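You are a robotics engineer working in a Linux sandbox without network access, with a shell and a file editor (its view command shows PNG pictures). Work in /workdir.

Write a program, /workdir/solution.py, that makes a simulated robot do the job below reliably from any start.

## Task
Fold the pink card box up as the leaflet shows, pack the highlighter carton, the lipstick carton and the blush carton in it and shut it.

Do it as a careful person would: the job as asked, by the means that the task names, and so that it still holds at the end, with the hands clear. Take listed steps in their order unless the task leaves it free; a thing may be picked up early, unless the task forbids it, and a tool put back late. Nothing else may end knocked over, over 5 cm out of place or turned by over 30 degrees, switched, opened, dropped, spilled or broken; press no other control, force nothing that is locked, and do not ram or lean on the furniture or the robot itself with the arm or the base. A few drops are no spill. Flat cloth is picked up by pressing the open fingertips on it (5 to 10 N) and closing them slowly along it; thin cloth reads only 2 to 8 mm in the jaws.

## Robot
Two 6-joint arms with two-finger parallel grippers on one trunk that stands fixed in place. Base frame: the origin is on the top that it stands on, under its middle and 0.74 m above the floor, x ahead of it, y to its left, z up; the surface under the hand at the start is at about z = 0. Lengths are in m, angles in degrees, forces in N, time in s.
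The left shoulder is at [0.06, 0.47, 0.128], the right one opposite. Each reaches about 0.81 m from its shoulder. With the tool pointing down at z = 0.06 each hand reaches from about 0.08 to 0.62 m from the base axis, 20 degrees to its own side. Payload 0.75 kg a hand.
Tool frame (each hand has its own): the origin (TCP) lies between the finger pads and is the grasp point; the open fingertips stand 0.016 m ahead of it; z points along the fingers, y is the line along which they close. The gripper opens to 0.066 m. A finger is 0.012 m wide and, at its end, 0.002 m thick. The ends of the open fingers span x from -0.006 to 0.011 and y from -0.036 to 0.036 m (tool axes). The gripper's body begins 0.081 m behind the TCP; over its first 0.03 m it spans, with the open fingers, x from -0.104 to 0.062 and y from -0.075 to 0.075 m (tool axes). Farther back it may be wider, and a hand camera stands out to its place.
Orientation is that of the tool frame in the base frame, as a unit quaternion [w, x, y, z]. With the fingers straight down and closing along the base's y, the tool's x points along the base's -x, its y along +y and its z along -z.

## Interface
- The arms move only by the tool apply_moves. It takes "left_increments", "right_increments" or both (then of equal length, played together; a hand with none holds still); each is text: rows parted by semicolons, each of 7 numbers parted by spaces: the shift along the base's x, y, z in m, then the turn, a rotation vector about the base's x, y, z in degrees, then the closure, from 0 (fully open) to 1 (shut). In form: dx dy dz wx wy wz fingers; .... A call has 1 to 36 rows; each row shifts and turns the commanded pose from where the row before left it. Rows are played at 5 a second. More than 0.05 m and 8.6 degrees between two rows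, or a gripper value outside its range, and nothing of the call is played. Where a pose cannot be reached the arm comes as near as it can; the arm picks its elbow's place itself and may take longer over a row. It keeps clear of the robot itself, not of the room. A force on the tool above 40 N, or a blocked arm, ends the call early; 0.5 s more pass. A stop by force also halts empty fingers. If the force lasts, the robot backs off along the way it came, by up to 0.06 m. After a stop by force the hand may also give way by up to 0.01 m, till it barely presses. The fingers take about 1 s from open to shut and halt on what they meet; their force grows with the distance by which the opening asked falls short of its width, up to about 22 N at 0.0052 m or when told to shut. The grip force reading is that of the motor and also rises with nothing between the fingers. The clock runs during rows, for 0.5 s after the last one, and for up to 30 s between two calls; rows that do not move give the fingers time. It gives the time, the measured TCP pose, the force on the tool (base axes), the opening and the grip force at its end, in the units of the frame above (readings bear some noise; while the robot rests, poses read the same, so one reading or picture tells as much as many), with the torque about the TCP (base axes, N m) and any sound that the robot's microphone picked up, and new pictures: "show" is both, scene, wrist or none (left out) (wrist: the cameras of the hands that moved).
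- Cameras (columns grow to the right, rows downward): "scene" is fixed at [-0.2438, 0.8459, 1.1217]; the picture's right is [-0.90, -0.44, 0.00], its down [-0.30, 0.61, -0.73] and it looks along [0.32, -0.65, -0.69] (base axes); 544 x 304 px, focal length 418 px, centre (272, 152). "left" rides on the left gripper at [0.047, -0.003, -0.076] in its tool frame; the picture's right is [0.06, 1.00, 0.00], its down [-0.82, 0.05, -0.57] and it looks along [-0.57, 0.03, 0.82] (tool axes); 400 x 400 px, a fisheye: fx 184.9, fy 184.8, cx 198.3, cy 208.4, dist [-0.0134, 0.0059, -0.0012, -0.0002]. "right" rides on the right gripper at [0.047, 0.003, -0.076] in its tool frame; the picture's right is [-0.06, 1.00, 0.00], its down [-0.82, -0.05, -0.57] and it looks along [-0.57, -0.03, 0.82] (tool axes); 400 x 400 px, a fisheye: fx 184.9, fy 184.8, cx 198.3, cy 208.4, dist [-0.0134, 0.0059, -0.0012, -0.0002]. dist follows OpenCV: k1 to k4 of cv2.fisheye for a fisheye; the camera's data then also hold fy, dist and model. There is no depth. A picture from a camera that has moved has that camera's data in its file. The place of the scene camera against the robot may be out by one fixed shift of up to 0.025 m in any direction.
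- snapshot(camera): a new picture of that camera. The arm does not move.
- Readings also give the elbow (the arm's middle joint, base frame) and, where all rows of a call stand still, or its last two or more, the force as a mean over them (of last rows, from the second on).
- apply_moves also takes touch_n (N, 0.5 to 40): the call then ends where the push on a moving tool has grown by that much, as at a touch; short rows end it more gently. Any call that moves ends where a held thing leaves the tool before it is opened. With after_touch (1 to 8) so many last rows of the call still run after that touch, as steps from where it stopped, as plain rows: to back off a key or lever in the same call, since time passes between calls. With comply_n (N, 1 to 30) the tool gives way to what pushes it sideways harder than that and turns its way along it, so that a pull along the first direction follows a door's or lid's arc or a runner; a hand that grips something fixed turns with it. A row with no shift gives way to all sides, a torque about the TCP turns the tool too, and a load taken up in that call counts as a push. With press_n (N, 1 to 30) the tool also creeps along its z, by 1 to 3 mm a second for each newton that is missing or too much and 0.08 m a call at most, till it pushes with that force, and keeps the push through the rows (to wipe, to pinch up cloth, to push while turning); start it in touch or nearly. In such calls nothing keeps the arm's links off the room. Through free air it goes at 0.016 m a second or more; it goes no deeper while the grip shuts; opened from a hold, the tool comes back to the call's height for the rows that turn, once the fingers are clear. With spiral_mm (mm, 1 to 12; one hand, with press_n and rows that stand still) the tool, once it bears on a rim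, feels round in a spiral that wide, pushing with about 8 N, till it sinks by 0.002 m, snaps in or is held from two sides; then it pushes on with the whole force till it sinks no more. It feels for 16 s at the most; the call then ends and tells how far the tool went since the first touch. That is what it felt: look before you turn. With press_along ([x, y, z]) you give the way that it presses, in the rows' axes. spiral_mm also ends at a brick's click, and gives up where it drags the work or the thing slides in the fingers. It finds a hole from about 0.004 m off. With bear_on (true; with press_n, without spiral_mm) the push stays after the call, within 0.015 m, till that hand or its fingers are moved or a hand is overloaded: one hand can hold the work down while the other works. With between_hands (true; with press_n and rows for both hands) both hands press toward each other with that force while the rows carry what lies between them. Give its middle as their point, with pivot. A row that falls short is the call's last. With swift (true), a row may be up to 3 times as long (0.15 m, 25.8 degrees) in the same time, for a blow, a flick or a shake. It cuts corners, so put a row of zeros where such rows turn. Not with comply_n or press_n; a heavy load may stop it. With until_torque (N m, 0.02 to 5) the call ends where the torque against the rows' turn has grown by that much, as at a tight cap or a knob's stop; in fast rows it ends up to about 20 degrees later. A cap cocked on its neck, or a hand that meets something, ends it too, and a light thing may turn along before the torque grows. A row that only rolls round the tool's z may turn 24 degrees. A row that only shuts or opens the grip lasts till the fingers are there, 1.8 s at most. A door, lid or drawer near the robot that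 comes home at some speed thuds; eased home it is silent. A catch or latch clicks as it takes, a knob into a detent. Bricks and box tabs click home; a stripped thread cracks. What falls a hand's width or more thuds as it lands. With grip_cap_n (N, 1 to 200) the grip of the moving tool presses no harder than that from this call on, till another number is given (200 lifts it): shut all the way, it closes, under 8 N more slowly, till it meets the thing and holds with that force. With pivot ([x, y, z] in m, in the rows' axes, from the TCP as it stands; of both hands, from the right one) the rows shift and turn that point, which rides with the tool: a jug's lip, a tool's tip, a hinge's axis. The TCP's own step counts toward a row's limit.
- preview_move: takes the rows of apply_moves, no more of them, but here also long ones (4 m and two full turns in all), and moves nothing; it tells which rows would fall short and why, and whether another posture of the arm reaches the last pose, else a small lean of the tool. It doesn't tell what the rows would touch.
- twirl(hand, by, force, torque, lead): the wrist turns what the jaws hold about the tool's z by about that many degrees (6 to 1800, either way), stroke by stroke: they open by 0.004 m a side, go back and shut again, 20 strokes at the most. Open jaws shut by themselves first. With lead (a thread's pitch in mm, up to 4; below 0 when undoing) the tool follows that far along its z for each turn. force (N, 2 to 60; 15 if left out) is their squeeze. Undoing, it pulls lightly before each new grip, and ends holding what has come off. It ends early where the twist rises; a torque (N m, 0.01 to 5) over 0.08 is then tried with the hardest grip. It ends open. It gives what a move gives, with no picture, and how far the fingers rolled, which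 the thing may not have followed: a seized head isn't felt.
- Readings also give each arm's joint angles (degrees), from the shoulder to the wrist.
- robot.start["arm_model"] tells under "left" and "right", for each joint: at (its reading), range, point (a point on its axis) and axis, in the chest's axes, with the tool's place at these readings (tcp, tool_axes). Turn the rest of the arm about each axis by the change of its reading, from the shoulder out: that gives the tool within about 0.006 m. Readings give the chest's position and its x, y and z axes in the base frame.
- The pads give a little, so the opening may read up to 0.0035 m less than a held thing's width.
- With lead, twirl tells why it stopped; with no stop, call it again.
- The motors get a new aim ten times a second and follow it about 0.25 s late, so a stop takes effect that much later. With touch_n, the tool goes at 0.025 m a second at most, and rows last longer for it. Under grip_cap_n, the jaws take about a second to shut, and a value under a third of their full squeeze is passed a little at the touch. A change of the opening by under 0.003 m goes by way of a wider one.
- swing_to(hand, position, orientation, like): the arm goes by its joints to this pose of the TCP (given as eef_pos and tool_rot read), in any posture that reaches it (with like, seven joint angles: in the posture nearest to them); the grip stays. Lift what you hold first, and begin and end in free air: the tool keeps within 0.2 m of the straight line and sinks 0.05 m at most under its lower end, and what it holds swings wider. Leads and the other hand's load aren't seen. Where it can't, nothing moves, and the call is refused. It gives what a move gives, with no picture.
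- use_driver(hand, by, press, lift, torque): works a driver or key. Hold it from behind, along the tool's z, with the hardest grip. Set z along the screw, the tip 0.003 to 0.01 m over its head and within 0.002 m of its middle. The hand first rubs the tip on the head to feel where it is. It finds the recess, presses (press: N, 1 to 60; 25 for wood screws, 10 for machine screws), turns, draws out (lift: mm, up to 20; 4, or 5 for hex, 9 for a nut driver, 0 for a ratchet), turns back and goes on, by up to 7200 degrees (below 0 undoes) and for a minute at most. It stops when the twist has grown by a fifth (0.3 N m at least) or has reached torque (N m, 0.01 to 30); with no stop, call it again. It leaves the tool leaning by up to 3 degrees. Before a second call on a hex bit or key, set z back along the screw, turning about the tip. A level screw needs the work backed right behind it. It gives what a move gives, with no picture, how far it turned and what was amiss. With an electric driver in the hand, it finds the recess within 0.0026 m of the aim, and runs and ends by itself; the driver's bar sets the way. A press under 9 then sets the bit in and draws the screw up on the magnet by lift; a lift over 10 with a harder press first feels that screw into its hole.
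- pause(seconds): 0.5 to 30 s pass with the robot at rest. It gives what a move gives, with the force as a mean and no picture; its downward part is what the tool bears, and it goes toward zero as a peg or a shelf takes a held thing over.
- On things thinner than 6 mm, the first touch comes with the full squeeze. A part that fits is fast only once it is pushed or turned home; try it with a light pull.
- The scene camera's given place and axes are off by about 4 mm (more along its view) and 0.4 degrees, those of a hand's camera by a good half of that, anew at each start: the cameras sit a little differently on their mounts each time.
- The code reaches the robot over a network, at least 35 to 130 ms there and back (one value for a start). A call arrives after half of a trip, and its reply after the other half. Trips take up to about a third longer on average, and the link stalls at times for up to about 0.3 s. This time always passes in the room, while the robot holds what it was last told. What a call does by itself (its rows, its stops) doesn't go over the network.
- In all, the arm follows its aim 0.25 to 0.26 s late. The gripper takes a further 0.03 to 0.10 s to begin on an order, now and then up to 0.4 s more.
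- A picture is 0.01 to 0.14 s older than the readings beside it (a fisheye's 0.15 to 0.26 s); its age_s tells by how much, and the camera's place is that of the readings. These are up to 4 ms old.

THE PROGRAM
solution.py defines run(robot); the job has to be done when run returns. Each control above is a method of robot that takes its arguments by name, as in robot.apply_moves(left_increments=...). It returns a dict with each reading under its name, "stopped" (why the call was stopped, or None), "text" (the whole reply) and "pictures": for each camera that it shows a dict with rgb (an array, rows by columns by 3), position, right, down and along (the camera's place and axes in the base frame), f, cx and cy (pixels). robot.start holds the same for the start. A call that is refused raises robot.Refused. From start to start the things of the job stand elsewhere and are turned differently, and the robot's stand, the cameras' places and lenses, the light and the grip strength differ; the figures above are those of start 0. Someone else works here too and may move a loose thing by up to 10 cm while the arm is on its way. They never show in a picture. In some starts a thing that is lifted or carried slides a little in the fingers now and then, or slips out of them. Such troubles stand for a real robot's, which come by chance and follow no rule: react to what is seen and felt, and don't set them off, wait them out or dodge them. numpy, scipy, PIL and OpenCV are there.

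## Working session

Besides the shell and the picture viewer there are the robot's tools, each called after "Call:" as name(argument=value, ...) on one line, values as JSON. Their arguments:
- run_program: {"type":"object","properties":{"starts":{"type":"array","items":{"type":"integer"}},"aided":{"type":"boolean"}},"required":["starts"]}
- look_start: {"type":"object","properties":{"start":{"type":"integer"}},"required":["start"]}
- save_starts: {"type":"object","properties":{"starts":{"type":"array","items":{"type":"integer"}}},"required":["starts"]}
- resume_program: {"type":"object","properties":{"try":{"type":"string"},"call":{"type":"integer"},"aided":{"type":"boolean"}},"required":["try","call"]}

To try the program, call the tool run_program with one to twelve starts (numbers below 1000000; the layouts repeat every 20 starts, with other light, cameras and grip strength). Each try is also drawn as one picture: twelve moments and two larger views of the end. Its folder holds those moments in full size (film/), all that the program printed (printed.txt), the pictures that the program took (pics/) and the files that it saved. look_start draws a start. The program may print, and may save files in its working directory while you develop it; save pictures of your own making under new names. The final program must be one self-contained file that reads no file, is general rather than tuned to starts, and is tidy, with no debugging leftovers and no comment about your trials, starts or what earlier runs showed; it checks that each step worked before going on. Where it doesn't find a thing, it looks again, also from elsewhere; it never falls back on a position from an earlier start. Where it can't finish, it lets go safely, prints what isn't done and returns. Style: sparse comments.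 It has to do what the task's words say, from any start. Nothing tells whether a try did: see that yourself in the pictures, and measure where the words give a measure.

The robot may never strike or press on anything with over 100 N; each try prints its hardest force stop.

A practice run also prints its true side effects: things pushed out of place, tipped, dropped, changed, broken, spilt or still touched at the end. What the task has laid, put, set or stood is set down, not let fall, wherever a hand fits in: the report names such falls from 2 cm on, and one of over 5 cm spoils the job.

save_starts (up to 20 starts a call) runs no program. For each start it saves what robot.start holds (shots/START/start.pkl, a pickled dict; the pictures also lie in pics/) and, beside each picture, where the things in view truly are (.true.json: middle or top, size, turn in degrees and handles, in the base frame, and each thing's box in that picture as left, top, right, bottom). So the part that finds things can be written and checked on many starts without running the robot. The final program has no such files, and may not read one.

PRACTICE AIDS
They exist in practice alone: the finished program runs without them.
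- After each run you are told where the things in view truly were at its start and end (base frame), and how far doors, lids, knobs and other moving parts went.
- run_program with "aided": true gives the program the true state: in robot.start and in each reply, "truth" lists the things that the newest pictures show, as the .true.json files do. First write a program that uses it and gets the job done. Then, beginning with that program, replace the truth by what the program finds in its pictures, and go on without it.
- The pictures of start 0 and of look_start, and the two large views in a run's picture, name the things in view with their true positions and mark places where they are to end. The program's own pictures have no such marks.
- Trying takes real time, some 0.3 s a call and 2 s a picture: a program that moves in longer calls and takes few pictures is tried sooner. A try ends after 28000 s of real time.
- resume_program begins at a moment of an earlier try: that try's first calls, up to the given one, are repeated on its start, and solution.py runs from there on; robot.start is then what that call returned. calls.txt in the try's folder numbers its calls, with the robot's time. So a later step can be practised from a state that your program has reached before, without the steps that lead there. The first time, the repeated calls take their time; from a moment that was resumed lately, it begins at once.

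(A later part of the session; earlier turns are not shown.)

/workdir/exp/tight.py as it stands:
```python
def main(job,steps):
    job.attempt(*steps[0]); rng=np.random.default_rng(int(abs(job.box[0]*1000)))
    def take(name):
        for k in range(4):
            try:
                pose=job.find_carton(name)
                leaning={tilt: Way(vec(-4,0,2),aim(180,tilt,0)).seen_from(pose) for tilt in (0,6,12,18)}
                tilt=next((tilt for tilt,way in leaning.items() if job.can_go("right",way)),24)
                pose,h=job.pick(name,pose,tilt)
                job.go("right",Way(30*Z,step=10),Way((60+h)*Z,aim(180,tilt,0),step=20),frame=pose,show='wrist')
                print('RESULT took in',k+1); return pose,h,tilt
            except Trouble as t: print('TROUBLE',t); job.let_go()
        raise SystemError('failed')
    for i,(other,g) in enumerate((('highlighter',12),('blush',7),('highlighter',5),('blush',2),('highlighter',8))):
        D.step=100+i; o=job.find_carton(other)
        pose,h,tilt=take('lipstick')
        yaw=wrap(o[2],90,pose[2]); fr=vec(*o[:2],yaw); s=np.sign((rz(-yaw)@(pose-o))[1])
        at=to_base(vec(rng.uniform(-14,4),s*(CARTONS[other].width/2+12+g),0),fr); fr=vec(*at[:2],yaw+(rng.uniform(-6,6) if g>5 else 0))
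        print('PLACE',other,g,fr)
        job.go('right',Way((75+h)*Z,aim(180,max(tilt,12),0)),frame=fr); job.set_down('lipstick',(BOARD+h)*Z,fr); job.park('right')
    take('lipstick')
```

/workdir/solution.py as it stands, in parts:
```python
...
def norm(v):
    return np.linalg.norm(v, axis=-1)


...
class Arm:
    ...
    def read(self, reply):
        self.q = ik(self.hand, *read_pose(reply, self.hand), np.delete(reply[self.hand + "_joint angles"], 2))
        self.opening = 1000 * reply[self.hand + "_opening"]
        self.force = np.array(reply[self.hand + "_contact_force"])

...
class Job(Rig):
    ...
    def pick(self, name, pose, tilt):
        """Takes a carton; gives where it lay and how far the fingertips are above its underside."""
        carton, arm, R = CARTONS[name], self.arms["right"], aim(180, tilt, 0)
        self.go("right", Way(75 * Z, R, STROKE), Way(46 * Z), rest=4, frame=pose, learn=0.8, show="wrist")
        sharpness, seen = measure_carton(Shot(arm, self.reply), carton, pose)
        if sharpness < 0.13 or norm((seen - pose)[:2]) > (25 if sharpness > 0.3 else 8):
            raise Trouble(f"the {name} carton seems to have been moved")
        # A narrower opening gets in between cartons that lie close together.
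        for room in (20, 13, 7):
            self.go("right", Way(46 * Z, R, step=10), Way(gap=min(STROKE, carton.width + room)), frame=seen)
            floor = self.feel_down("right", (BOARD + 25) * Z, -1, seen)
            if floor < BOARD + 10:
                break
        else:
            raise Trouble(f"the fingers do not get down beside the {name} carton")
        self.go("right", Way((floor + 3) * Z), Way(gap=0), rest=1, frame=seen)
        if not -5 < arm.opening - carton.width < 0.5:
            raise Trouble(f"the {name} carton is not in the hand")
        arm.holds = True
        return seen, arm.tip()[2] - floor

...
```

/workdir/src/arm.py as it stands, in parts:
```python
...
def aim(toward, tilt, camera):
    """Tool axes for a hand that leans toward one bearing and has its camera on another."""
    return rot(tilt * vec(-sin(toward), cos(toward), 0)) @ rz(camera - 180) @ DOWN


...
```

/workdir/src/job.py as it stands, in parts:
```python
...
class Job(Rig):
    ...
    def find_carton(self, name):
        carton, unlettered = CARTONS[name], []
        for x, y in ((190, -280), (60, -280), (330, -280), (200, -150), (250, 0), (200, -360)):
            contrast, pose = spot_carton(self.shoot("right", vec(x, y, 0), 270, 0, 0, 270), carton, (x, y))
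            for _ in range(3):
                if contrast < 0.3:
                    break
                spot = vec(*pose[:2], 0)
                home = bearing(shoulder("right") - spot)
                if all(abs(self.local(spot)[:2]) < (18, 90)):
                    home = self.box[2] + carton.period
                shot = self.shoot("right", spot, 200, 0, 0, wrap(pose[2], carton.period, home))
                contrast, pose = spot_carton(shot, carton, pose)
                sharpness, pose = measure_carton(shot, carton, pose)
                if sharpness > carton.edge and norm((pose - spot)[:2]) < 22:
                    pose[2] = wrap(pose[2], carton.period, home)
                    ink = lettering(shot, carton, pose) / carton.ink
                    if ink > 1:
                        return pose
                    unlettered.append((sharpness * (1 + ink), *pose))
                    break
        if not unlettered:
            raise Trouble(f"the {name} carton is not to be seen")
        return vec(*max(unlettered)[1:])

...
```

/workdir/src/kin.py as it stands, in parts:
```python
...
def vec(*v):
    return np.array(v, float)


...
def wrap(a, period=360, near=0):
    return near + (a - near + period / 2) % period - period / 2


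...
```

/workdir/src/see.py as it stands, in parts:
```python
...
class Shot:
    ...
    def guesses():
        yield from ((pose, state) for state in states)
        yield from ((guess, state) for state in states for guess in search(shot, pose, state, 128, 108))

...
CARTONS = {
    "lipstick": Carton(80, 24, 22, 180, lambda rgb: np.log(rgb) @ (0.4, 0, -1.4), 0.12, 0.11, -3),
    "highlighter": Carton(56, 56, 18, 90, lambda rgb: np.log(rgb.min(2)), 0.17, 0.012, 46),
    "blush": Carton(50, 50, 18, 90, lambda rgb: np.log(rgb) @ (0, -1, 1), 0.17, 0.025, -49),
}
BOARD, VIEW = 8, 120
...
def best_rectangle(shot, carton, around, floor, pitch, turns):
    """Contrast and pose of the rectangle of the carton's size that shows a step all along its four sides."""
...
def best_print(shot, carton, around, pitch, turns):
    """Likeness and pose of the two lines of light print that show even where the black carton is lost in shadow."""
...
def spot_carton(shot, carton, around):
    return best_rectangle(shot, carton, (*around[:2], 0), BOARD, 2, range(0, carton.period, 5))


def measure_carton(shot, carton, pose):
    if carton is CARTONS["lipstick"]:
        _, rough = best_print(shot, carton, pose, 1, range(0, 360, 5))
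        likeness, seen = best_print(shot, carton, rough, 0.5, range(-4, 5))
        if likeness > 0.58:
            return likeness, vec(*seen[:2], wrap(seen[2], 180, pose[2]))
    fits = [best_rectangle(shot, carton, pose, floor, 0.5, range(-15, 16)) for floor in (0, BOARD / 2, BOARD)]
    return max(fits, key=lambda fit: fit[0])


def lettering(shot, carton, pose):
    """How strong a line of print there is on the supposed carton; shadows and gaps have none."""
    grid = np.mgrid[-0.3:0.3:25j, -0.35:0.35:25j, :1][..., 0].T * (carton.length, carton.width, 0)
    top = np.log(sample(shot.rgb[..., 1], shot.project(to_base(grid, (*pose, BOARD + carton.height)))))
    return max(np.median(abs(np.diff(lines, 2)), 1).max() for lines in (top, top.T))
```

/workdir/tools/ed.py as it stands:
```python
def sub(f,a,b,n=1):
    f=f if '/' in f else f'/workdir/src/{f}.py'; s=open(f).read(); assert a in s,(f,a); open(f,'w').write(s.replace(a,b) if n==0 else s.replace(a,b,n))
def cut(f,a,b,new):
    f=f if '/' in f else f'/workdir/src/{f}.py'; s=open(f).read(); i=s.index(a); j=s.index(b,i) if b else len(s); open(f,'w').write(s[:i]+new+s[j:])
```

```bash
cd /workdir && ./py - <<'E'
from ed import *
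sub('job','''                contrast, pose = spot_carton(shot, carton, pose)
                sharpness, pose = measure_carton(shot, carton, pose)
''','''                contrast, spotted = spot_carton(shot, carton, pose)
                sharpness, pose = measure_carton(shot, carton, pose, spotted)
''')
cut('see','def measure_carton','def lettering','''def measure_carton(shot, carton, *guesses):
    for pose in guesses if carton is CARTONS["lipstick"] else ():
        _, rough = best_print(shot, carton, pose, 1, range(0, 360, 5))
        likeness, seen = best_print(shot, carton, rough, 0.5, range(-4, 5))
        if likeness > 0.58:
            return likeness, vec(*seen[:2], wrap(seen[2], 180, pose[2]))
    fits = [best_rectangle(shot, carton, guesses[-1], floor, 0.5, range(-15, 16)) for floor in (0, BOARD / 2, BOARD)]
    return max(fits, key=lambda fit: fit[0])


''')
sub('exp/tight.py','aim(180,max(tilt,12),0)','aim(180,tilt,0)')
sub('exp/tight.py','for tilt in (0,6,12,18)','for tilt in (12,18)')
sub('exp/tight.py',"(('highlighter',12),('blush',7),('highlighter',5),('blush',2),('highlighter',8))","(('highlighter',16),('blush',10),('highlighter',10),('blush',6),('highlighter',6))")
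E
./mk tight
```

```text
steps 0 None
```

Call:
run_program(starts=[7432,400,404,408], aided=true)

```text
start 7432: the program ran to its end; ended at 361 s after 203 calls; force stops 0; side effects: lipstick carton is still touched; picture: runs/052_start7432/film.png
truly, at the start (base frame, m): pink card box middle [0.168, -0.041, 0.001], turned -66.0 degrees; highlighter carton middle [0.028, -0.312, 0.017], turned -84.0 degrees; pink card box inside top [0.17, -0.04, 0.003], turned -66.0 degrees; lipstick carton middle [0.116, -0.311, 0.019], turned -95.0 degrees; blush carton middle [0.204, -0.311, 0.017], turned -98.0 degrees; white wash cloth middle [0.305, -0.492, 0.019], its own corners [[0.378, -0.444, 0.003], [0.371, -0.555, 0.003], [0.236, -0.451, 0.003], [0.378, -0.417, 0.013]], 36% lying open; narrow work board middle [0.116, -0.311, 0.004], turned -90.0 degrees; pink card box right front ear middle [0.131, -0.185, 0.001], turned to -0.0 degrees (shut 90.0, open 0.0); pink card box right side middle [0.215, -0.149, 0.001], turned to -0.0 degrees (shut 90.0, open 0.0); pink card box right back ear middle [0.299, -0.112, 0.001], turned to 0.0 degrees (shut 90.0, open 0.0); white tray middle [0.125, -0.712, 0.018], turned -90.0 degrees; pink card box right lid wing middle [0.379, -0.066, 0.001], turned to 0.0 degrees (shut 90.0, open 0.0); pink card box left lid wing middle [0.293, 0.13, 0.001], turned to 0.0 degrees (shut 90.0, open 0.0)
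truly, at the end (base frame, m): pink card box middle [0.168, -0.041, 0.001], turned -66.0 degrees; highlighter carton middle [0.017, -0.313, 0.017], turned -81.0 degrees; pink card box inside top [0.17, -0.04, 0.003], turned -66.0 degrees; lipstick carton middle [0.067, -0.299, 0.072], turned -87.0 degrees; blush carton middle [0.212, -0.311, 0.017], turned -99.0 degrees; narrow work board middle [0.116, -0.311, 0.004], turned -90.0 degrees; pink card box right front ear middle [0.131, -0.185, 0.001], turned to -0.0 degrees (shut 90.0, open 0.0); pink card box inner wall middle [0.031, -0.101, 0.001], turned to -0.0 degrees (shut 90.0, open 0.0); pink card box wall top middle [0.057, -0.089, 0.001], turned to -0.0 degrees (shut 90.0, open 0.0); pink card box right side middle [0.215, -0.149, 0.001], turned to -0.0 degrees (shut 90.0, open 0.0); pink card box front wall middle [0.084, -0.078, 0.001], turned to -0.0 degrees (shut 90.0, open 0.0); pink card box left lid wing middle [0.293, 0.13, 0.001], turned to 0.0 degrees (shut 90.0, open 0.0); pink card box left back ear middle [0.205, 0.103, 0.001], turned to 0.0 degrees (shut 90.0, open 0.0); pink card box right back ear middle [0.299, -0.112, 0.001], turned to 0.0 degrees (shut 90.0, open 0.0); white wash cloth middle [0.305, -0.492, 0.019], its own corners [[0.378, -0.444, 0.003], [0.371, -0.555, 0.003], [0.236, -0.451, 0.003], [0.378, -0.417, 0.013]], 36% lying open; pink card box left side middle [0.121, 0.067, 0.001], turned to -0.0 degrees (shut 90.0, open 0.0)
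truly, parts that move: pink card box right front ear turns from 90 (shut) to 0 (open) degrees: -0 at the start, -0 to -0 on the way, -0 at the end; pink card box right side turns from 90 (shut) to 0 (open) degrees: -0 at the start, -0 to -0 on the way, -0 at the end; pink card box right back ear turns from 90 (shut) to 0 (open) degrees: 0 at the start, 0 to 0 on the way, 0 at the end; pink card box right lid wing turns from 90 (shut) to 0 (open) degrees: 0 at the start, 0 to 0 on the way, 0 at the end; pink card box left lid wing turns from 90 (shut) to 0 (open) degrees: 0 at the start, 0 to 0 on the way, 0 at the end; pink card box front wall turns from 90 (shut) to 0 (open) degrees: -0 at the start, -0 to -0 on the way, -0 at the end; pink card box back wall turns from 90 (shut) to 0 (open) degrees: -0 at the start, -0 to -0 on the way, -0 at the end; pink card box wall top turns from 90 (shut) to 0 (open) degrees: -0 at the start, -0 to -0 on the way, -0 at the end

start 400: the program ran to its end; ended at 349 s after 194 calls; force stops 0; side effects: lipstick carton is still touched; picture: runs/052_start400/film.png
truly, at the start (base frame, m): pink card box middle [0.155, -0.057, 0.001], turned -113.0 degrees; highlighter carton middle [0.01, -0.301, 0.017], turned -92.0 degrees; pink card box inside top [0.157, -0.058, 0.003], turned -113.0 degrees; lipstick carton middle [0.097, -0.313, 0.019], turned -103.0 degrees; blush carton middle [0.184, -0.324, 0.017], turned -106.0 degrees; white wash cloth middle [0.305, -0.492, 0.019], its own corners [[0.378, -0.444, 0.003], [0.371, -0.555, 0.003], [0.236, -0.451, 0.003], [0.378, -0.417, 0.013]], 36% lying open; pink card box right lid wing middle [0.282, -0.227, 0.001], turned to 0.0 degrees (shut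 90.0, open 0.0); pink card box lid flap middle [0.397, -0.16, 0.001], turned to 0.0 degrees (shut 90.0, open 0.0); pink card box right back ear middle [0.194, -0.201, 0.001], turned to 0.0 degrees (shut 90.0, open 0.0); narrow work board middle [0.097, -0.313, 0.004], turned -98.0 degrees; pink card box lid middle [0.32, -0.127, 0.001], turned to -0.0 degrees (shut 90.0, open 0.0)
truly, at the end (base frame, m): pink card box middle [0.155, -0.057, 0.001], turned -113.0 degrees; highlighter carton middle [-0.002, -0.302, 0.017], turned -87.0 degrees; pink card box inside top [0.157, -0.058, 0.003], turned -113.0 degrees; lipstick carton middle [0.051, -0.291, 0.063], turned -87.0 degrees; blush carton middle [0.194, -0.328, 0.017], turned -110.0 degrees; narrow work board middle [0.097, -0.312, 0.004], turned -98.0 degrees; pink card box right side middle [0.109, -0.165, 0.001], turned to -0.0 degrees (shut 90.0, open 0.0); pink card box right front ear middle [0.025, -0.129, 0.001], turned to -0.0 degrees (shut 90.0, open 0.0); pink card box right back ear middle [0.194, -0.201, 0.001], turned to 0.0 degrees (shut 90.0, open 0.0); pink card box right lid wing middle [0.282, -0.227, 0.001], turned to 0.0 degrees (shut 90.0, open 0.0); pink card box front wall middle [0.07, -0.021, 0.001], turned to -0.0 degrees (shut 90.0, open 0.0); pink card box back wall middle [0.24, -0.093, 0.001], turned to -0.0 degrees (shut 90.0, open 0.0); pink card box wall top middle [0.044, -0.01, 0.001], turned to -0.0 degrees (shut 90.0, open 0.0); pink card box inner wall middle [0.017, 0.001, 0.001], turned to -0.0 degrees (shut 90.0, open 0.0); pink card box left side middle [0.201, 0.051, 0.001], turned to -0.0 degrees (shut 90.0, open 0.0); pink card box left front ear middle [0.116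, 0.087, 0.001], turned to -0.0 degrees (shut 90.0, open 0.0)
truly, parts that move: pink card box right lid wing turns from 90 (shut) to 0 (open) degrees: 0 at the start, 0 to 0 on the way, 0 at the end; pink card box lid flap turns from 90 (shut) to 0 (open) degrees: 0 at the start, 0 to 0 on the way, 0 at the end; pink card box right back ear turns from 90 (shut) to 0 (open) degrees: 0 at the start, 0 to 0 on the way, 0 at the end; pink card box lid turns from 90 (shut) to 0 (open) degrees: -0 at the start, -0 to -0 on the way, -0 at the end; pink card box back wall turns from 90 (shut) to 0 (open) degrees: -0 at the start, -0 to -0 on the way, -0 at the end; pink card box right side turns from 90 (shut) to 0 (open) degrees: -0 at the start, -0 to -0 on the way, -0 at the end; pink card box left lid wing turns from 90 (shut) to 0 (open) degrees: 0 at the start, 0 to 0 on the way, 0 at the end; pink card box right front ear turns from 90 (shut) to 0 (open) degrees: -0 at the start, -0 to -0 on the way, -0 at the end

start 404: the program ran to its end; ended at 375 s after 198 calls; force stops 0; side effects: lipstick carton is still touched; picture: runs/052_start404/film.png
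truly, at the start (base frame, m): pink card box middle [0.164, -0.012, 0.001], turned -99.0 degrees; highlighter carton middle [0.029, -0.322, 0.017], turned -84.0 degrees; pink card box inside top [0.166, -0.012, 0.003], turned -99.0 degrees; lipstick carton middle [0.117, -0.322, 0.019], turned -95.0 degrees; blush carton middle [0.205, -0.322, 0.017], turned -98.0 degrees; white wash cloth middle [0.305, -0.492, 0.019], its own corners [[0.378, -0.444, 0.003], [0.371, -0.555, 0.003], [0.236, -0.451, 0.003], [0.378, -0.417, 0.013]], 36% lying open; lilac tray middle [0.44, -0.755, 0.018], turned -90.0 degrees; narrow work board middle [0.117, -0.322, 0.004], turned -90.0 degrees; white tray middle [0.125, -0.712, 0.018], turned -90.0 degrees; pink card box left back ear middle [0.273, 0.089, 0.001], turned to 0.0 degrees (shut 90.0, open 0.0)
truly, at the end (base frame, m): pink card box middle [0.164, -0.012, 0.001], turned -99.0 degrees; highlighter carton middle [0.022, -0.323, 0.017], turned -83.0 degrees; pink card box inside top [0.166, -0.012, 0.003], turned -99.0 degrees; lipstick carton middle [0.073, -0.318, 0.065], turned -87.0 degrees; blush carton middle [0.217, -0.324, 0.017], turned -100.0 degrees; narrow work board middle [0.117, -0.322, 0.004], turned -90.0 degrees; pink card box right side middle [0.146, -0.128, 0.001], turned to -0.0 degrees (shut 90.0, open 0.0); pink card box right front ear middle [0.055, -0.114, 0.001], turned to -0.0 degrees (shut 90.0, open 0.0); pink card box right back ear middle [0.236, -0.143, 0.001], turned to 0.0 degrees (shut 90.0, open 0.0); pink card box left back ear middle [0.273, 0.089, 0.001], turned to 0.0 degrees (shut 90.0, open 0.0); pink card box left side middle [0.183, 0.104, 0.001], turned to -0.0 degrees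 (shut 90.0, open 0.0); white wash cloth middle [0.305, -0.492, 0.019], its own corners [[0.378, -0.444, 0.003], [0.371, -0.555, 0.003], [0.236, -0.451, 0.003], [0.378, -0.417, 0.013]], 36% lying open; pink card box left front ear middle [0.092, 0.118, 0.001], turned to -0.0 degrees (shut 90.0, open 0.0); pink card box left lid wing middle [0.362, 0.064, 0.001], turned to 0.0 degrees (shut 90.0, open 0.0); pink card box right lid wing middle [0.328, -0.147, 0.001], turned to 0.0 degrees (shut 90.0, open 0.0); pink card box front wall middle [0.074, 0.002, 0.001], turned to -0.0 degrees (shut 90.0, open 0.0)
truly, parts that move: pink card box left back ear turns from 90 (shut) to 0 (open) degrees: 0 at the start, 0 to 0 on the way, 0 at the end; pink card box left side turns from 90 (shut) to 0 (open) degrees: -0 at the start, -0 to -0 on the way, -0 at the end; pink card box left front ear turns from 90 (shut) to 0 (open) degrees: -0 at the start, -0 to -0 on the way, -0 at the end; pink card box left lid wing turns from 90 (shut) to 0 (open) degrees: 0 at the start, 0 to 0 on the way, 0 at the end; pink card box back wall turns from 90 (shut) to 0 (open) degrees: -0 at the start, -0 to -0 on the way, -0 at the end; pink card box lid turns from 90 (shut) to 0 (open) degrees: -0 at the start, -0 to -0 on the way, -0 at the end; pink card box front wall turns from 90 (shut) to 0 (open) degrees: -0 at the start, -0 to -0 on the way, -0 at the end; pink card box wall top turns from 90 (shut) to 0 (open) degrees: -0 at the start, -0 to -0 on the way, -0 at the end

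start 408: the program ran to its end; ended at 373 s after 213 calls; force stops 0; side effects: lipstick carton is still touched; picture: runs/052_start408/film.png
truly, at the start (base frame, m): pink card box middle [0.155, -0.092, 0.001], turned -103.0 degrees; highlighter carton middle [0.054, -0.334, 0.017], turned -80.0 degrees; pink card box inside top [0.156, -0.092, 0.003], turned -103.0 degrees; lipstick carton middle [0.141, -0.329, 0.019], turned -91.0 degrees; blush carton middle [0.229, -0.323, 0.017], turned -94.0 degrees; pink card box left back ear middle [0.27, 0.002, 0.001], turned to 0.0 degrees (shut 90.0, open 0.0); pink card box left lid wing middle [0.357, -0.029, 0.001], turned to 0.0 degrees (shut 90.0, open 0.0); pink card box left side middle [0.181, 0.023, 0.001], turned to -0.0 degrees (shut 90.0, open 0.0); pink card box back wall middle [0.244, -0.113, 0.001], turned to -0.0 degrees (shut 90.0, open 0.0); white wash cloth middle [0.305, -0.492, 0.019], its own corners [[0.377, -0.445, 0.003], [0.37, -0.555, 0.003], [0.236, -0.451, 0.003], [0.378, -0.417, 0.013]], 36% lying open; pink card box lid middle [0.329, -0.132, 0.001], turned to -0.0 degrees (shut 90.0, open 0.0); pink card box lid flap middle [0.411, -0.151, 0.001], turned to 0.0 degrees (shut 90.0, open 0.0); pink card box left front ear middle [0.091, 0.043, 0.001], turned to -0.0 degrees (shut 90.0, open 0.0); box leaflet middle [0.581, 0.036, 0.133], turned -88.0 degrees; pink card box front wall middle [0.065, -0.071, 0.001], turned to -0.0 degrees (shut 90.0, open 0.0); pink card box right back ear middle [0.217, -0.227, 0.001], turned to 0.0 degrees (shut 90.0, open 0.0)
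truly, at the end (base frame, m): pink card box middle [0.155, -0.092, 0.001], turned -103.0 degrees; highlighter carton middle [0.043, -0.336, 0.017], turned -78.0 degrees; pink card box inside top [0.156, -0.092, 0.003], turned -103.0 degrees; lipstick carton middle [0.096, -0.325, 0.064], turned -84.0 degrees; blush carton middle [0.239, -0.324, 0.017], turned -98.0 degrees; narrow work board middle [0.141, -0.329, 0.004], turned -86.0 degrees; pink card box right side middle [0.128, -0.207, 0.001], turned to -0.0 degrees (shut 90.0, open 0.0); pink card box right front ear middle [0.039, -0.186, 0.001], turned to -0.0 degrees (shut 90.0, open 0.0); pink card box right back ear middle [0.217, -0.227, 0.001], turned to 0.0 degrees (shut 90.0, open 0.0); pink card box right lid wing middle [0.309, -0.237, 0.001], turned to 0.0 degrees (shut 90.0, open 0.0); pink card box front wall middle [0.065, -0.071, 0.001], turned to -0.0 degrees (shut 90.0, open 0.0); pink card box back wall middle [0.244, -0.113, 0.001], turned to -0.0 degrees (shut 90.0, open 0.0); pink card box wall top middle [0.037, -0.065, 0.001], turned to -0.0 degrees (shut 90.0, open 0.0); white wash cloth middle [0.305, -0.492, 0.019], its own corners [[0.377, -0.445, 0.003], [0.37, -0.555, 0.003], [0.236, -0.451, 0.003], [0.378, -0.417, 0.013]], 36% lying open; pink card box inner wall middle [0.009, -0.058, 0.001], turned to -0.0 degrees (shut 90.0, open 0.0); pink card box lid middle [0.329, -0.132, 0.001], turned to -0.0 degrees (shut 90.0, open 0.0)
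truly, parts that move: pink card box left back ear turns from 90 (shut) to 0 (open) degrees: 0 at the start, 0 to 0 on the way, 0 at the end; pink card box left lid wing turns from 90 (shut) to 0 (open) degrees: 0 at the start, 0 to 0 on the way, 0 at the end; pink card box left side turns from 90 (shut) to 0 (open) degrees: -0 at the start, -0 to -0 on the way, -0 at the end; pink card box back wall turns from 90 (shut) to 0 (open) degrees: -0 at the start, -0 to -0 on the way, -0 at the end; pink card box lid turns from 90 (shut) to 0 (open) degrees: -0 at the start, -0 to -0 on the way, -0 at the end; pink card box lid flap turns from 90 (shut) to 0 (open) degrees: 0 at the start, 0 to 0 on the way, 0 at the end; pink card box left front ear turns from 90 (shut) to 0 (open) degrees: -0 at the start, -0 to -0 on the way, -0 at the end; pink card box front wall turns from 90 (shut) to 0 (open) degrees: -0 at the start, -0 to -0 on the way, -0 at the end
```

```bash
cd /workdir && for s in 7432 400 404 408; do echo "## $s"; grep -E "RESULT|TROUBLE|Error|Trouble" runs/052_start$s/printed.txt | cut -c1-130 | tr '\n' ';'; echo; grep -E "feel_down" runs/052_start$s/printed.txt | sed -E 's/.*F\[[^ ]+ [^ ]+ ([^]]+)\].*/\1/' | sort -n | tail -3 | tr '\n' ' '; grep -E "measure_carton|lettering" runs/052_start$s/printed.txt | awk '{printf "%s%s ", substr($1,1,1), $2}'; echo; done
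```

```text
## 7432
RESULT took in 1;RESULT took in 1;RESULT took in 1;RESULT took in 1;RESULT took in 1;RESULT took in 1;
16 20 20 m0.73 l0.049 m0.92 l0.399 m0.92 m0.38 l0.097 m0.93 l0.353 m0.87 m0.71 l0.061 m0.90 l0.364 m0.90 m0.38 l0.096 m0.92 l0.363 m0.85 m0.69 l0.059 m0.90 l0.283 m0.89 m0.93 l0.331 m0.83 
## 400
RESULT took in 1;RESULT took in 1;RESULT took in 1;RESULT took in 1;RESULT took in 1;RESULT took in 1;
15 19 20 m0.69 l0.060 m0.90 l0.332 m0.90 m0.38 l0.104 m0.93 l0.328 m0.89 m0.68 l0.048 m0.88 l0.310 m0.89 m0.39 l0.084 m0.92 l0.415 m0.89 m0.66 l0.059 m0.90 l0.355 m0.88 m0.92 l0.308 m0.88 
## 404
RESULT took in 1;RESULT took in 1;RESULT took in 1;TROUBLE the lipstick carton seems to have been moved;RESULT took in 2;RESULT took in 1;RESULT took in 1;
19 19 21 m0.74 l0.173 m0.87 l0.537 m0.90 m0.42 l0.150 m0.90 l0.652 m0.74 m0.72 l0.152 m0.84 l0.652 m0.92 m0.42 l0.169 m0.91 l0.633 m0.61 m0.87 l0.619 m0.71 m0.71 l0.121 m0.85 l0.678 m0.90 m0.91 l0.694 m0.85 
## 408
TROUBLE the lipstick carton seems to have been moved;RESULT took in 2;RESULT took in 1;RESULT took in 1;RESULT took in 1;RESULT took in 1;RESULT took in 1;
14 15 19 m0.82 l0.107 m0.92 l0.566 m0.82 m0.91 l0.555 m0.89 m0.41 l0.130 m0.91 l0.577 m0.80 m0.81 l0.156 m0.89 l0.611 m0.88 m0.41 l0.161 m0.88 l0.600 m0.66 m0.78 l0.123 m0.90 l0.593 m0.90 m0.90 l0.525 m0.79 
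```

```bash
cd /workdir && for s in 404 408; do ./pr 052_start$s 150 | grep -B6 TROUBLE; done; ./mk final; awk 'length>120' solution.py; ./py -m pyflakes solution.py 2>&1 | head; sed -n '/^# -* cartons/,/^# -* moving/p' solution.py
```

```text
#111 shoot |r[-30 -254 109] e[1.3 -0.5 0.2] F[0 4 1]  
  spot_carton 0.48 [  63.1 -299.6   70. ]
  measure_carton 0.91 [  70.2 -304.5   94. ]
  lettering 0.633
#112 pick |r[-39 -300 45] e[0.1 0.8 -1.3] F[0 0 2]  lips(130 -295 19 11/0)
  measure_carton 0.61 [  73.7 -342.1 -138. ]
TROUBLE the lipstick carton seems to have been moved
#26 shoot |r[34 -188 107] e[-0.9 0.3 -1.1] F[1 4 1]  
  spot_carton 0.68 [ 142. -328.   90.]
  measure_carton 0.92 [ 140.  -328.5   88. ]
  lettering 0.566
#27 pick |r[43 -233 47] e[1.3 0.8 0.6] F[0 0 2]  lips(124 -304 19 -4/0)
  measure_carton 0.82 [ 121.9 -304.1  -95. ]
TROUBLE the lipstick carton seems to have been moved
python3.13: No module named pyflakes
# ---------------------------------------------------------------- cartons

# edge and ink are the least sharpness and print that count; place is the carton's y in the box.
Carton = namedtuple("Carton", "length width height period shade edge ink place")
CARTONS = {
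    "lipstick": Carton(80, 24, 22, 180, lambda rgb: np.log(rgb) @ (0.4, 0, -1.4), 0.12, 0.11, -3),
    "highlighter": Carton(56, 56, 18, 90, lambda rgb: np.log(rgb.min(2)), 0.17, 0.012, 46),
    "blush": Carton(50, 50, 18, 90, lambda rgb: np.log(rgb) @ (0, -1, 1), 0.17, 0.025, -49),
}
BOARD, VIEW = 8, 120


def top_view(shot, pose, pitch):
    """Points of a grid over the plane of a carton's top, and their pixels."""
    grid = to_base(pitch * np.mgrid[-VIEW : VIEW + 1, -VIEW : VIEW + 1, :1][..., 0].T, pose)
    return grid, shot.project(grid)


def best_pose(score, views, around, pitch, turns):
    ranked = []
    for yaw in turns:
        turn = cv2.getRotationMatrix2D((VIEW, VIEW), float(yaw), 1)
        turned = (cv2.warpAffine(np.float32(view), turn, view.shape, borderMode=cv2.BORDER_REPLICATE) for view in views)
        _, best, _, (u, v) = cv2.minMaxLoc(score(*turned))
        pose = vec(*around[:2], around[2] + yaw)
        ranked.append((best, *to_base(pitch * vec(u - VIEW, v - VIEW, 0), pose)[:2], pose[2]))
    best, *pose = max(ranked)
    return best, vec(*pose)


def best_rectangle(shot, carton, around, floor, pitch, turns):
    """Contrast and pose of the rectangle of the carton's size that shows a step all along its four sides."""
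    a, b = round(carton.length / pitch / 2), round(carton.width / pitch / 2)

    def contrast(view, clear):
        steps = []
        for across, along, axes in ((a, b, (1, 0)), (b, a, (0, 1))):
            rise = np.tanh(1.5 * (np.roll(view, -3, axes[0]) - np.roll(view, 3, axes[0])))
            strip = uniform_filter1d(rise, along - 2, axes[1])
            for i, j in ((1, 1), (1, -1), (-1, 1), (-1, -1)):
                steps.append(np.maximum(i * np.roll(strip, (i * across, j * (along // 2 - 1)), axes), 0.005))
        return gaussian_filter(np.prod(steps, 0) ** 0.125, 0.7) * clear

    grid, pixels = top_view(shot, (*around, floor + carton.height), pitch)
    blot = cv2.getStructuringElement(cv2.MORPH_ELLIPSE, (int(14 / pitch) | 1,) * 2)
    unprinted = cv2.morphologyEx(np.float32(sample(carton.shade(shot.rgb), pixels)), cv2.MORPH_CLOSE, blot)
    on_table = (abs(grid - (210, -100, 0)) < (270, 350, 99)).all(-1)
    off_robot = (norm(grid) > 100) & (norm(grid - (50, -470, 0)) > 110)
    in_view = (pixels[..., 1] < 155) & (norm(pixels - shot.centre) < 180) | (norm(grid - grid[VIEW, VIEW]) < 20)
    return best_pose(contrast, (unprinted, on_table & off_robot & in_view), around, pitch, turns)


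def best_print(shot, carton, around, pitch, turns):
    """Likeness and pose of the two lines of light print that show even where the black carton is lost in shadow."""
    y, x = np.mgrid[-11 : 11.1 : pitch, -38 : 38.1 : pitch]
    smear = partial(gaussian_filter, sigma=(0.7 / pitch, 2 / pitch))
    lines = (abs(x) < 29.6) & (abs(y - 2.5) < 3.6) | (abs(x) < 19.6) & (abs(y + 6.5) < 3.6)
    lines = 0.6 * smear(lines - lines.mean())
    grid, pixels = top_view(shot, (*around, BOARD + carton.height), pitch)
    near = norm(grid - grid[VIEW, VIEW]) < 40 * pitch

    def likeness(view):
        view = smear(view)
        mean, square = (cv2.blur(v, lines.shape[::-1]) for v in (view, view**2))
        shared = 2 * cv2.filter2D(view, -1, lines / lines.size) / (square - mean**2 + lines.var())
        return shared * (near & (mean < -0.7))

    return best_pose(likeness, [sample(np.log(shot.rgb[..., 1] / shot.level), pixels)], around, pitch, turns)


def spot_carton(shot, carton, around):
    return best_rectangle(shot, carton, (*around[:2], 0), BOARD, 2, range(0, carton.period, 5))


def measure_carton(shot, carton, *guesses):
    for pose in guesses if carton is CARTONS["lipstick"] else ():
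        _, rough = best_print(shot, carton, pose, 1, range(0, 360, 5))
        likeness, seen = best_print(shot, carton, rough, 0.5, range(-4, 5))
        if likeness > 0.58:
            return likeness, vec(*seen[:2], wrap(seen[2], 180, pose[2]))
    fits = [best_rectangle(shot, carton, guesses[-1], floor, 0.5, range(-15, 16)) for floor in (0, BOARD / 2, BOARD)]
    return max(fits, key=lambda fit: fit[0])


def lettering(shot, carton, pose):
    """How strong a line of print there is on the supposed carton; shadows and gaps have none."""
    grid = np.mgrid[-0.3:0.3:25j, -0.35:0.35:25j, :1][..., 0].T * (carton.length, carton.width, 0)
    top = np.log(sample(shot.rgb[..., 1], shot.project(to_base(grid, (*pose, BOARD + carton.height)))))
    return max(np.median(abs(np.diff(lines, 2)), 1).max() for lines in (top, top.T))


# ---------------------------------------------------------------- moving and looking
```

```bash
cd /workdir && ./py - <<'E'
from ed import *
sub('job','if sharpness < 0.13 or norm((seen - pose)[:2]) > (25 if sharpness > 0.3 else 8):','if sharpness < 0.13 or norm(seen - pose) > (25 if sharpness > 0.3 else 10):')
E
./mk final && cp solution.py keep/final_053.py && rm -rf keep/src_053 && cp -r src keep/src_053 && ./py -c "import ast;ast.parse(open('solution.py').read())" && awk 'length>120' solution.py
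```

```text
(no output)
```

Call:
run_program(starts=[500,521,542,563,584,605,626,648,672,694,715,739])

```text
start 500: the program ran to its end; ended at 988 s after 407 calls; force stops 0; side effects: none; picture: runs/053_start500/film.png
truly, at the start (base frame, m): pink card box middle [0.155, -0.057, 0.001], turned -113.0 degrees; highlighter carton middle [0.01, -0.301, 0.017], turned -92.0 degrees; pink card box inside top [0.157, -0.058, 0.003], turned -113.0 degrees; lipstick carton middle [0.097, -0.313, 0.019], turned -103.0 degrees; blush carton middle [0.184, -0.324, 0.017], turned -106.0 degrees; white wash cloth middle [0.305, -0.492, 0.019], its own corners [[0.378, -0.444, 0.003], [0.371, -0.555, 0.003], [0.236, -0.451, 0.003], [0.378, -0.417, 0.013]], 36% lying open; pink card box right lid wing middle [0.282, -0.227, 0.001], turned to 0.0 degrees (shut 90.0, open 0.0); narrow work board middle [0.097, -0.313, 0.004], turned -98.0 degrees; pink card box right back ear middle [0.194, -0.201, 0.001], turned to 0.0 degrees (shut 90.0, open 0.0); lilac tray middle [0.44, -0.755, 0.018], turned -90.0 degrees; pink card box lid flap middle [0.397, -0.16, 0.001], turned to 0.0 degrees (shut 90.0, open 0.0)
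truly, at the end (base frame, m): pink card box inside top [0.245, 0.024, 0.003], turned -9.0 degrees; pink card box back wall middle [0.256, 0.088, 0.028], turned to 87.6 degrees (shut 90.0, open 0.0); narrow work board middle [0.097, -0.312, 0.004], turned -98.0 degrees; pink card box wall top middle [0.235, -0.04, 0.054], turned to 83.7 degrees (shut 90.0, open 0.0); white wash cloth middle [0.305, -0.492, 0.019], its own corners [[0.378, -0.444, 0.003], [0.371, -0.555, 0.003], [0.236, -0.451, 0.003], [0.378, -0.417, 0.013]], 36% lying open; pink card box lid middle [0.246, 0.029, 0.054], turned to 91.9 degrees (shut 90.0, open 0.0); pink card box front wall middle [0.235, -0.043, 0.028], turned to 89.5 degrees (shut 90.0, open 0.0); pink card box inner wall middle [0.236, -0.037, 0.029], turned to 95.5 degrees (shut 90.0, open 0.0); pink card box lid flap middle [0.236, -0.033, 0.033], turned to 87.8 degrees (shut 90.0, open 0.0); pink card box left lid wing middle [0.159, 0.039, 0.035], turned to 89.5 degrees (shut 90.0, open 0.0); pink card box left side middle [0.155, 0.037, 0.028], turned to 89.8 degrees (shut 90.0, open 0.0); pink card box right side middle [0.336, 0.008, 0.028], turned to 89.5 degrees (shut 90.0, open 0.0); box leaflet middle [0.58, -0.009, 0.133], turned -84.0 degrees
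truly, parts that move: pink card box right lid wing turns from 90 (shut) to 0 (open) degrees: 0 at the start, 0 to 171.8 on the way, 89.4 at the end; pink card box right back ear turns from 90 (shut) to 0 (open) degrees: 0 at the start, -80.4 to 162.8 on the way, 89.5 at the end; pink card box lid flap turns from 90 (shut) to 0 (open) degrees: 0 at the start, 0 to 108.8 on the way, 87.8 at the end; pink card box lid turns from 90 (shut) to 0 (open) degrees: -0 at the start, -5.8 to 91.9 on the way, 91.9 at the end; pink card box back wall turns from 90 (shut) to 0 (open) degrees: -0 at the start, -1.2 to 87.6 on the way, 87.6 at the end; pink card box right side turns from 90 (shut) to 0 (open) degrees: -0 at the start, -0 to 163.4 on the way, 89.5 at the end; pink card box left lid wing turns from 90 (shut) to 0 (open) degrees: 0 at the start, 0 to 172 on the way, 89.5 at the end; pink card box right front ear turns from 90 (shut) to 0 (open) degrees: -0 at the start, -79.5 to 162.8 on the way, 89.6 at the end
While packing the blush carton: the blush carton seems to have been moved
The box is folded, packed and shut.

start 521: the program ran to its end; ended at 950 s after 389 calls; force stops 0; side effects: none; picture: runs/053_start521/film.png
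truly, at the start (base frame, m): pink card box middle [0.165, -0.074, 0.001], turned -75.0 degrees; highlighter carton middle [0.281, -0.303, 0.017], turned 101.0 degrees; pink card box inside top [0.167, -0.074, 0.003], turned -75.0 degrees; lipstick carton middle [0.193, -0.311, 0.019], turned 90.0 degrees; blush carton middle [0.106, -0.319, 0.017], turned 87.0 degrees; pink card box lid middle [0.339, -0.028, 0.001], turned to -0.0 degrees (shut 90.0, open 0.0); pink card box back wall middle [0.254, -0.051, 0.001], turned to -0.0 degrees (shut 90.0, open 0.0); pink card box left lid wing middle [0.314, 0.076, 0.001], turned to 0.0 degrees (shut 90.0, open 0.0); pink card box left back ear middle [0.223, 0.063, 0.001], turned to 0.0 degrees (shut 90.0, open 0.0); pink card box lid flap middle [0.419, -0.006, 0.001], turned to 0.0 degrees (shut 90.0, open 0.0); pink card box right lid wing middle [0.369, -0.13, 0.001], turned to 0.0 degrees (shut 90.0, open 0.0); pink card box right back ear middle [0.284, -0.164, 0.001], turned to 0.0 degrees (shut 90.0, open 0.0); pink card box left side middle [0.135, 0.039, 0.001], turned to -0.0 degrees (shut 90.0, open 0.0); pink card box right side middle [0.196, -0.188, 0.001], turned to -0.0 degrees (shut 90.0, open 0.0); white wash cloth middle [0.305, -0.492, 0.019], its own corners [[0.378, -0.444, 0.003], [0.371, -0.555, 0.003], [0.236, -0.451, 0.003], [0.378, -0.417, 0.013]], 36% lying open; pink card box front wall middle [0.076, -0.098, 0.001], turned to -0.0 degrees (shut 90.0, open 0.0)
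truly, at the end (base frame, m): pink card box inside top [0.243, 0.019, 0.003], turned -10.0 degrees; narrow work board middle [0.193, -0.311, 0.004], turned 95.0 degrees; pink card box back wall middle [0.254, 0.084, 0.028], turned to 87.7 degrees (shut 90.0, open 0.0); pink card box wall top middle [0.232, -0.044, 0.054], turned to 83.5 degrees (shut 90.0, open 0.0); white wash cloth middle [0.305, -0.492, 0.019], its own corners [[0.378, -0.444, 0.003], [0.371, -0.555, 0.003], [0.236, -0.451, 0.003], [0.378, -0.417, 0.013]], 36% lying open; pink card box lid middle [0.244, 0.024, 0.053], turned to 92.6 degrees (shut 90.0, open 0.0); pink card box front wall middle [0.231, -0.047, 0.028], turned to 89.5 degrees (shut 90.0, open 0.0); pink card box inner wall middle [0.232, -0.041, 0.029], turned to 95.7 degrees (shut 90.0, open 0.0); pink card box lid flap middle [0.233, -0.037, 0.031], turned to 87.2 degrees (shut 90.0, open 0.0); pink card box left lid wing middle [0.157, 0.036, 0.034], turned to 89.5 degrees (shut 90.0, open 0.0); pink card box left side middle [0.153, 0.034, 0.028], turned to 90.0 degrees (shut 90.0, open 0.0); pink card box right side middle [0.332, 0.002, 0.028], turned to 89.8 degrees (shut 90.0, open 0.0); box leaflet middle [0.589, 0.019, 0.133], turned -94.0 degrees
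truly, parts that move: pink card box lid turns from 90 (shut) to 0 (open) degrees: -0 at the start, -5 to 92.6 on the way, 92.6 at the end; pink card box back wall turns from 90 (shut) to 0 (open) degrees: -0 at the start, -1.2 to 87.7 on the way, 87.7 at the end; pink card box left lid wing turns from 90 (shut) to 0 (open) degrees: 0 at the start, 0 to 172 on the way, 89.5 at the end; pink card box left back ear turns from 90 (shut) to 0 (open) degrees: 0 at the start, -80.4 to 160.2 on the way, 89.5 at the end; pink card box lid flap turns from 90 (shut) to 0 (open) degrees: 0 at the start, 0 to 102.2 on the way, 87.2 at the end; pink card box right lid wing turns from 90 (shut) to 0 (open) degrees: 0 at the start, 0 to 172 on the way, 90.6 at the end; pink card box right back ear turns from 90 (shut) to 0 (open) degrees: 0 at the start, -80.4 to 162.4 on the way, 89.5 at the end; pink card box left side turns from 90 (shut) to 0 (open) degrees: -0 at the start, -0 to 163.5 on the way, 90 at the end
The box is folded, packed and shut.

start 542: the program ran to its end; ended at 497 s after 160 calls; force stops 0; side effects: none; picture: runs/053_start542/film.png
truly, at the start (base frame, m): pink card box middle [0.192, -0.033, 0.001], turned -98.0 degrees; highlighter carton middle [0.066, -0.263, 0.017], turned -83.0 degrees; pink card box inside top [0.194, -0.034, 0.003], turned -98.0 degrees; lipstick carton middle [0.154, -0.261, 0.019], turned -94.0 degrees; blush carton middle [0.242, -0.259, 0.017], turned -97.0 degrees; white wash cloth middle [0.305, -0.442, 0.019], its own corners [[0.378, -0.394, 0.003], [0.371, -0.505, 0.003], [0.236, -0.401, 0.003], [0.378, -0.367, 0.013]], 36% lying open; narrow work board middle [0.154, -0.261, 0.004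], turned -89.0 degrees; pink card box right lid wing middle [0.358, -0.165, 0.001], turned to 0.0 degrees (shut 90.0, open 0.0); pink card box right back ear middle [0.266, -0.162, 0.001], turned to 0.0 degrees (shut 90.0, open 0.0); white tray middle [0.125, -0.662, 0.018], turned -90.0 degrees; pink card box right side middle [0.176, -0.15, 0.001], turned to -0.0 degrees (shut 90.0, open 0.0); lilac tray middle [0.44, -0.705, 0.018], turned -90.0 degrees
truly, at the end (base frame, m): pink card box middle [0.26, 0.048, 0.001], turned -19.0 degrees; highlighter carton middle [0.066, -0.263, 0.017], turned -83.0 degrees; pink card box inside top [0.26, 0.05, 0.003], turned -19.0 degrees; lipstick carton middle [0.154, -0.261, 0.019], turned -94.0 degrees; blush carton middle [0.242, -0.259, 0.017], turned -97.0 degrees; pink card box left lid wing middle [0.219, 0.256, 0.001], turned to 0.1 degrees (shut 90.0, open 0.0); pink card box lid flap middle [0.346, 0.296, 0.001], turned to -0.4 degrees (shut 90.0, open 0.0); pink card box lid middle [0.319, 0.218, 0.001], turned to 0.1 degrees (shut 90.0, open 0.0); narrow work board middle [0.154, -0.261, 0.004], turned -89.0 degrees; pink card box left back ear middle [0.222, 0.13, 0.028], turned to 86.4 degrees (shut 90.0, open 0.0); white wash cloth middle [0.305, -0.442, 0.019], its own corners [[0.378, -0.394, 0.003], [0.371, -0.505, 0.003], [0.236, -0.401, 0.003], [0.378, -0.367, 0.013]], 36% lying open; pink card box back wall middle [0.29, 0.135, 0.001], turned to -0.0 degrees (shut 90.0, open 0.0); pink card box right lid wing middle [0.421, 0.185, 0.001], turned to 0.2 degrees (shut 90.0, open 0.0); pink card box right back ear middle [0.341, 0.089, 0.028], turned to 85.7 degrees (shut 90.0, open 0.0); pink card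 box inner wall middle [0.211, -0.092, 0.013], turned to -0.0 degrees (shut 90.0, open 0.0); pink card box left side middle [0.173, 0.078, 0.028], turned to 89.7 degrees (shut 90.0, open 0.0)
truly, parts that move: pink card box right lid wing turns from 90 (shut) to 0 (open) degrees: 0 at the start, 0 to 0.3 on the way, 0.2 at the end; pink card box right back ear turns from 90 (shut) to 0 (open) degrees: 0 at the start, -80.4 to 161.8 on the way, 85.7 at the end; pink card box right side turns from 90 (shut) to 0 (open) degrees: -0 at the start, -0 to 163.4 on the way, 88.5 at the end; pink card box right front ear turns from 90 (shut) to 0 (open) degrees: -0 at the start, -79.6 to 162.6 on the way, 85.7 at the end; pink card box back wall turns from 90 (shut) to 0 (open) degrees: -0 at the start, -1.4 to 0.6 on the way, -0 at the end; pink card box lid turns from 90 (shut) to 0 (open) degrees: -0 at the start, -0.1 to 0.1 on the way, 0.1 at the end; pink card box lid flap turns from 90 (shut) to 0 (open) degrees: 0 at the start, -0.4 to 0.1 on the way, -0.4 at the end; pink card box front wall turns from 90 (shut) to 0 (open) degrees: -0 at the start, -0.1 to 7.9 on the way, 7.9 at the end
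While rolling over and locking the front wall: stopped in row 19 (left hand): the held thing left the tool; the commanded pose is now the measured one
While rolling over and locking the front wall: the right hand cannot reach [230. -41. 103.]
While rolling over and locking the front wall: the right hand cannot reach [229. -41. 103.]
While rolling over and locking the front wall: the right hand cannot reach [228. -41. 103.]
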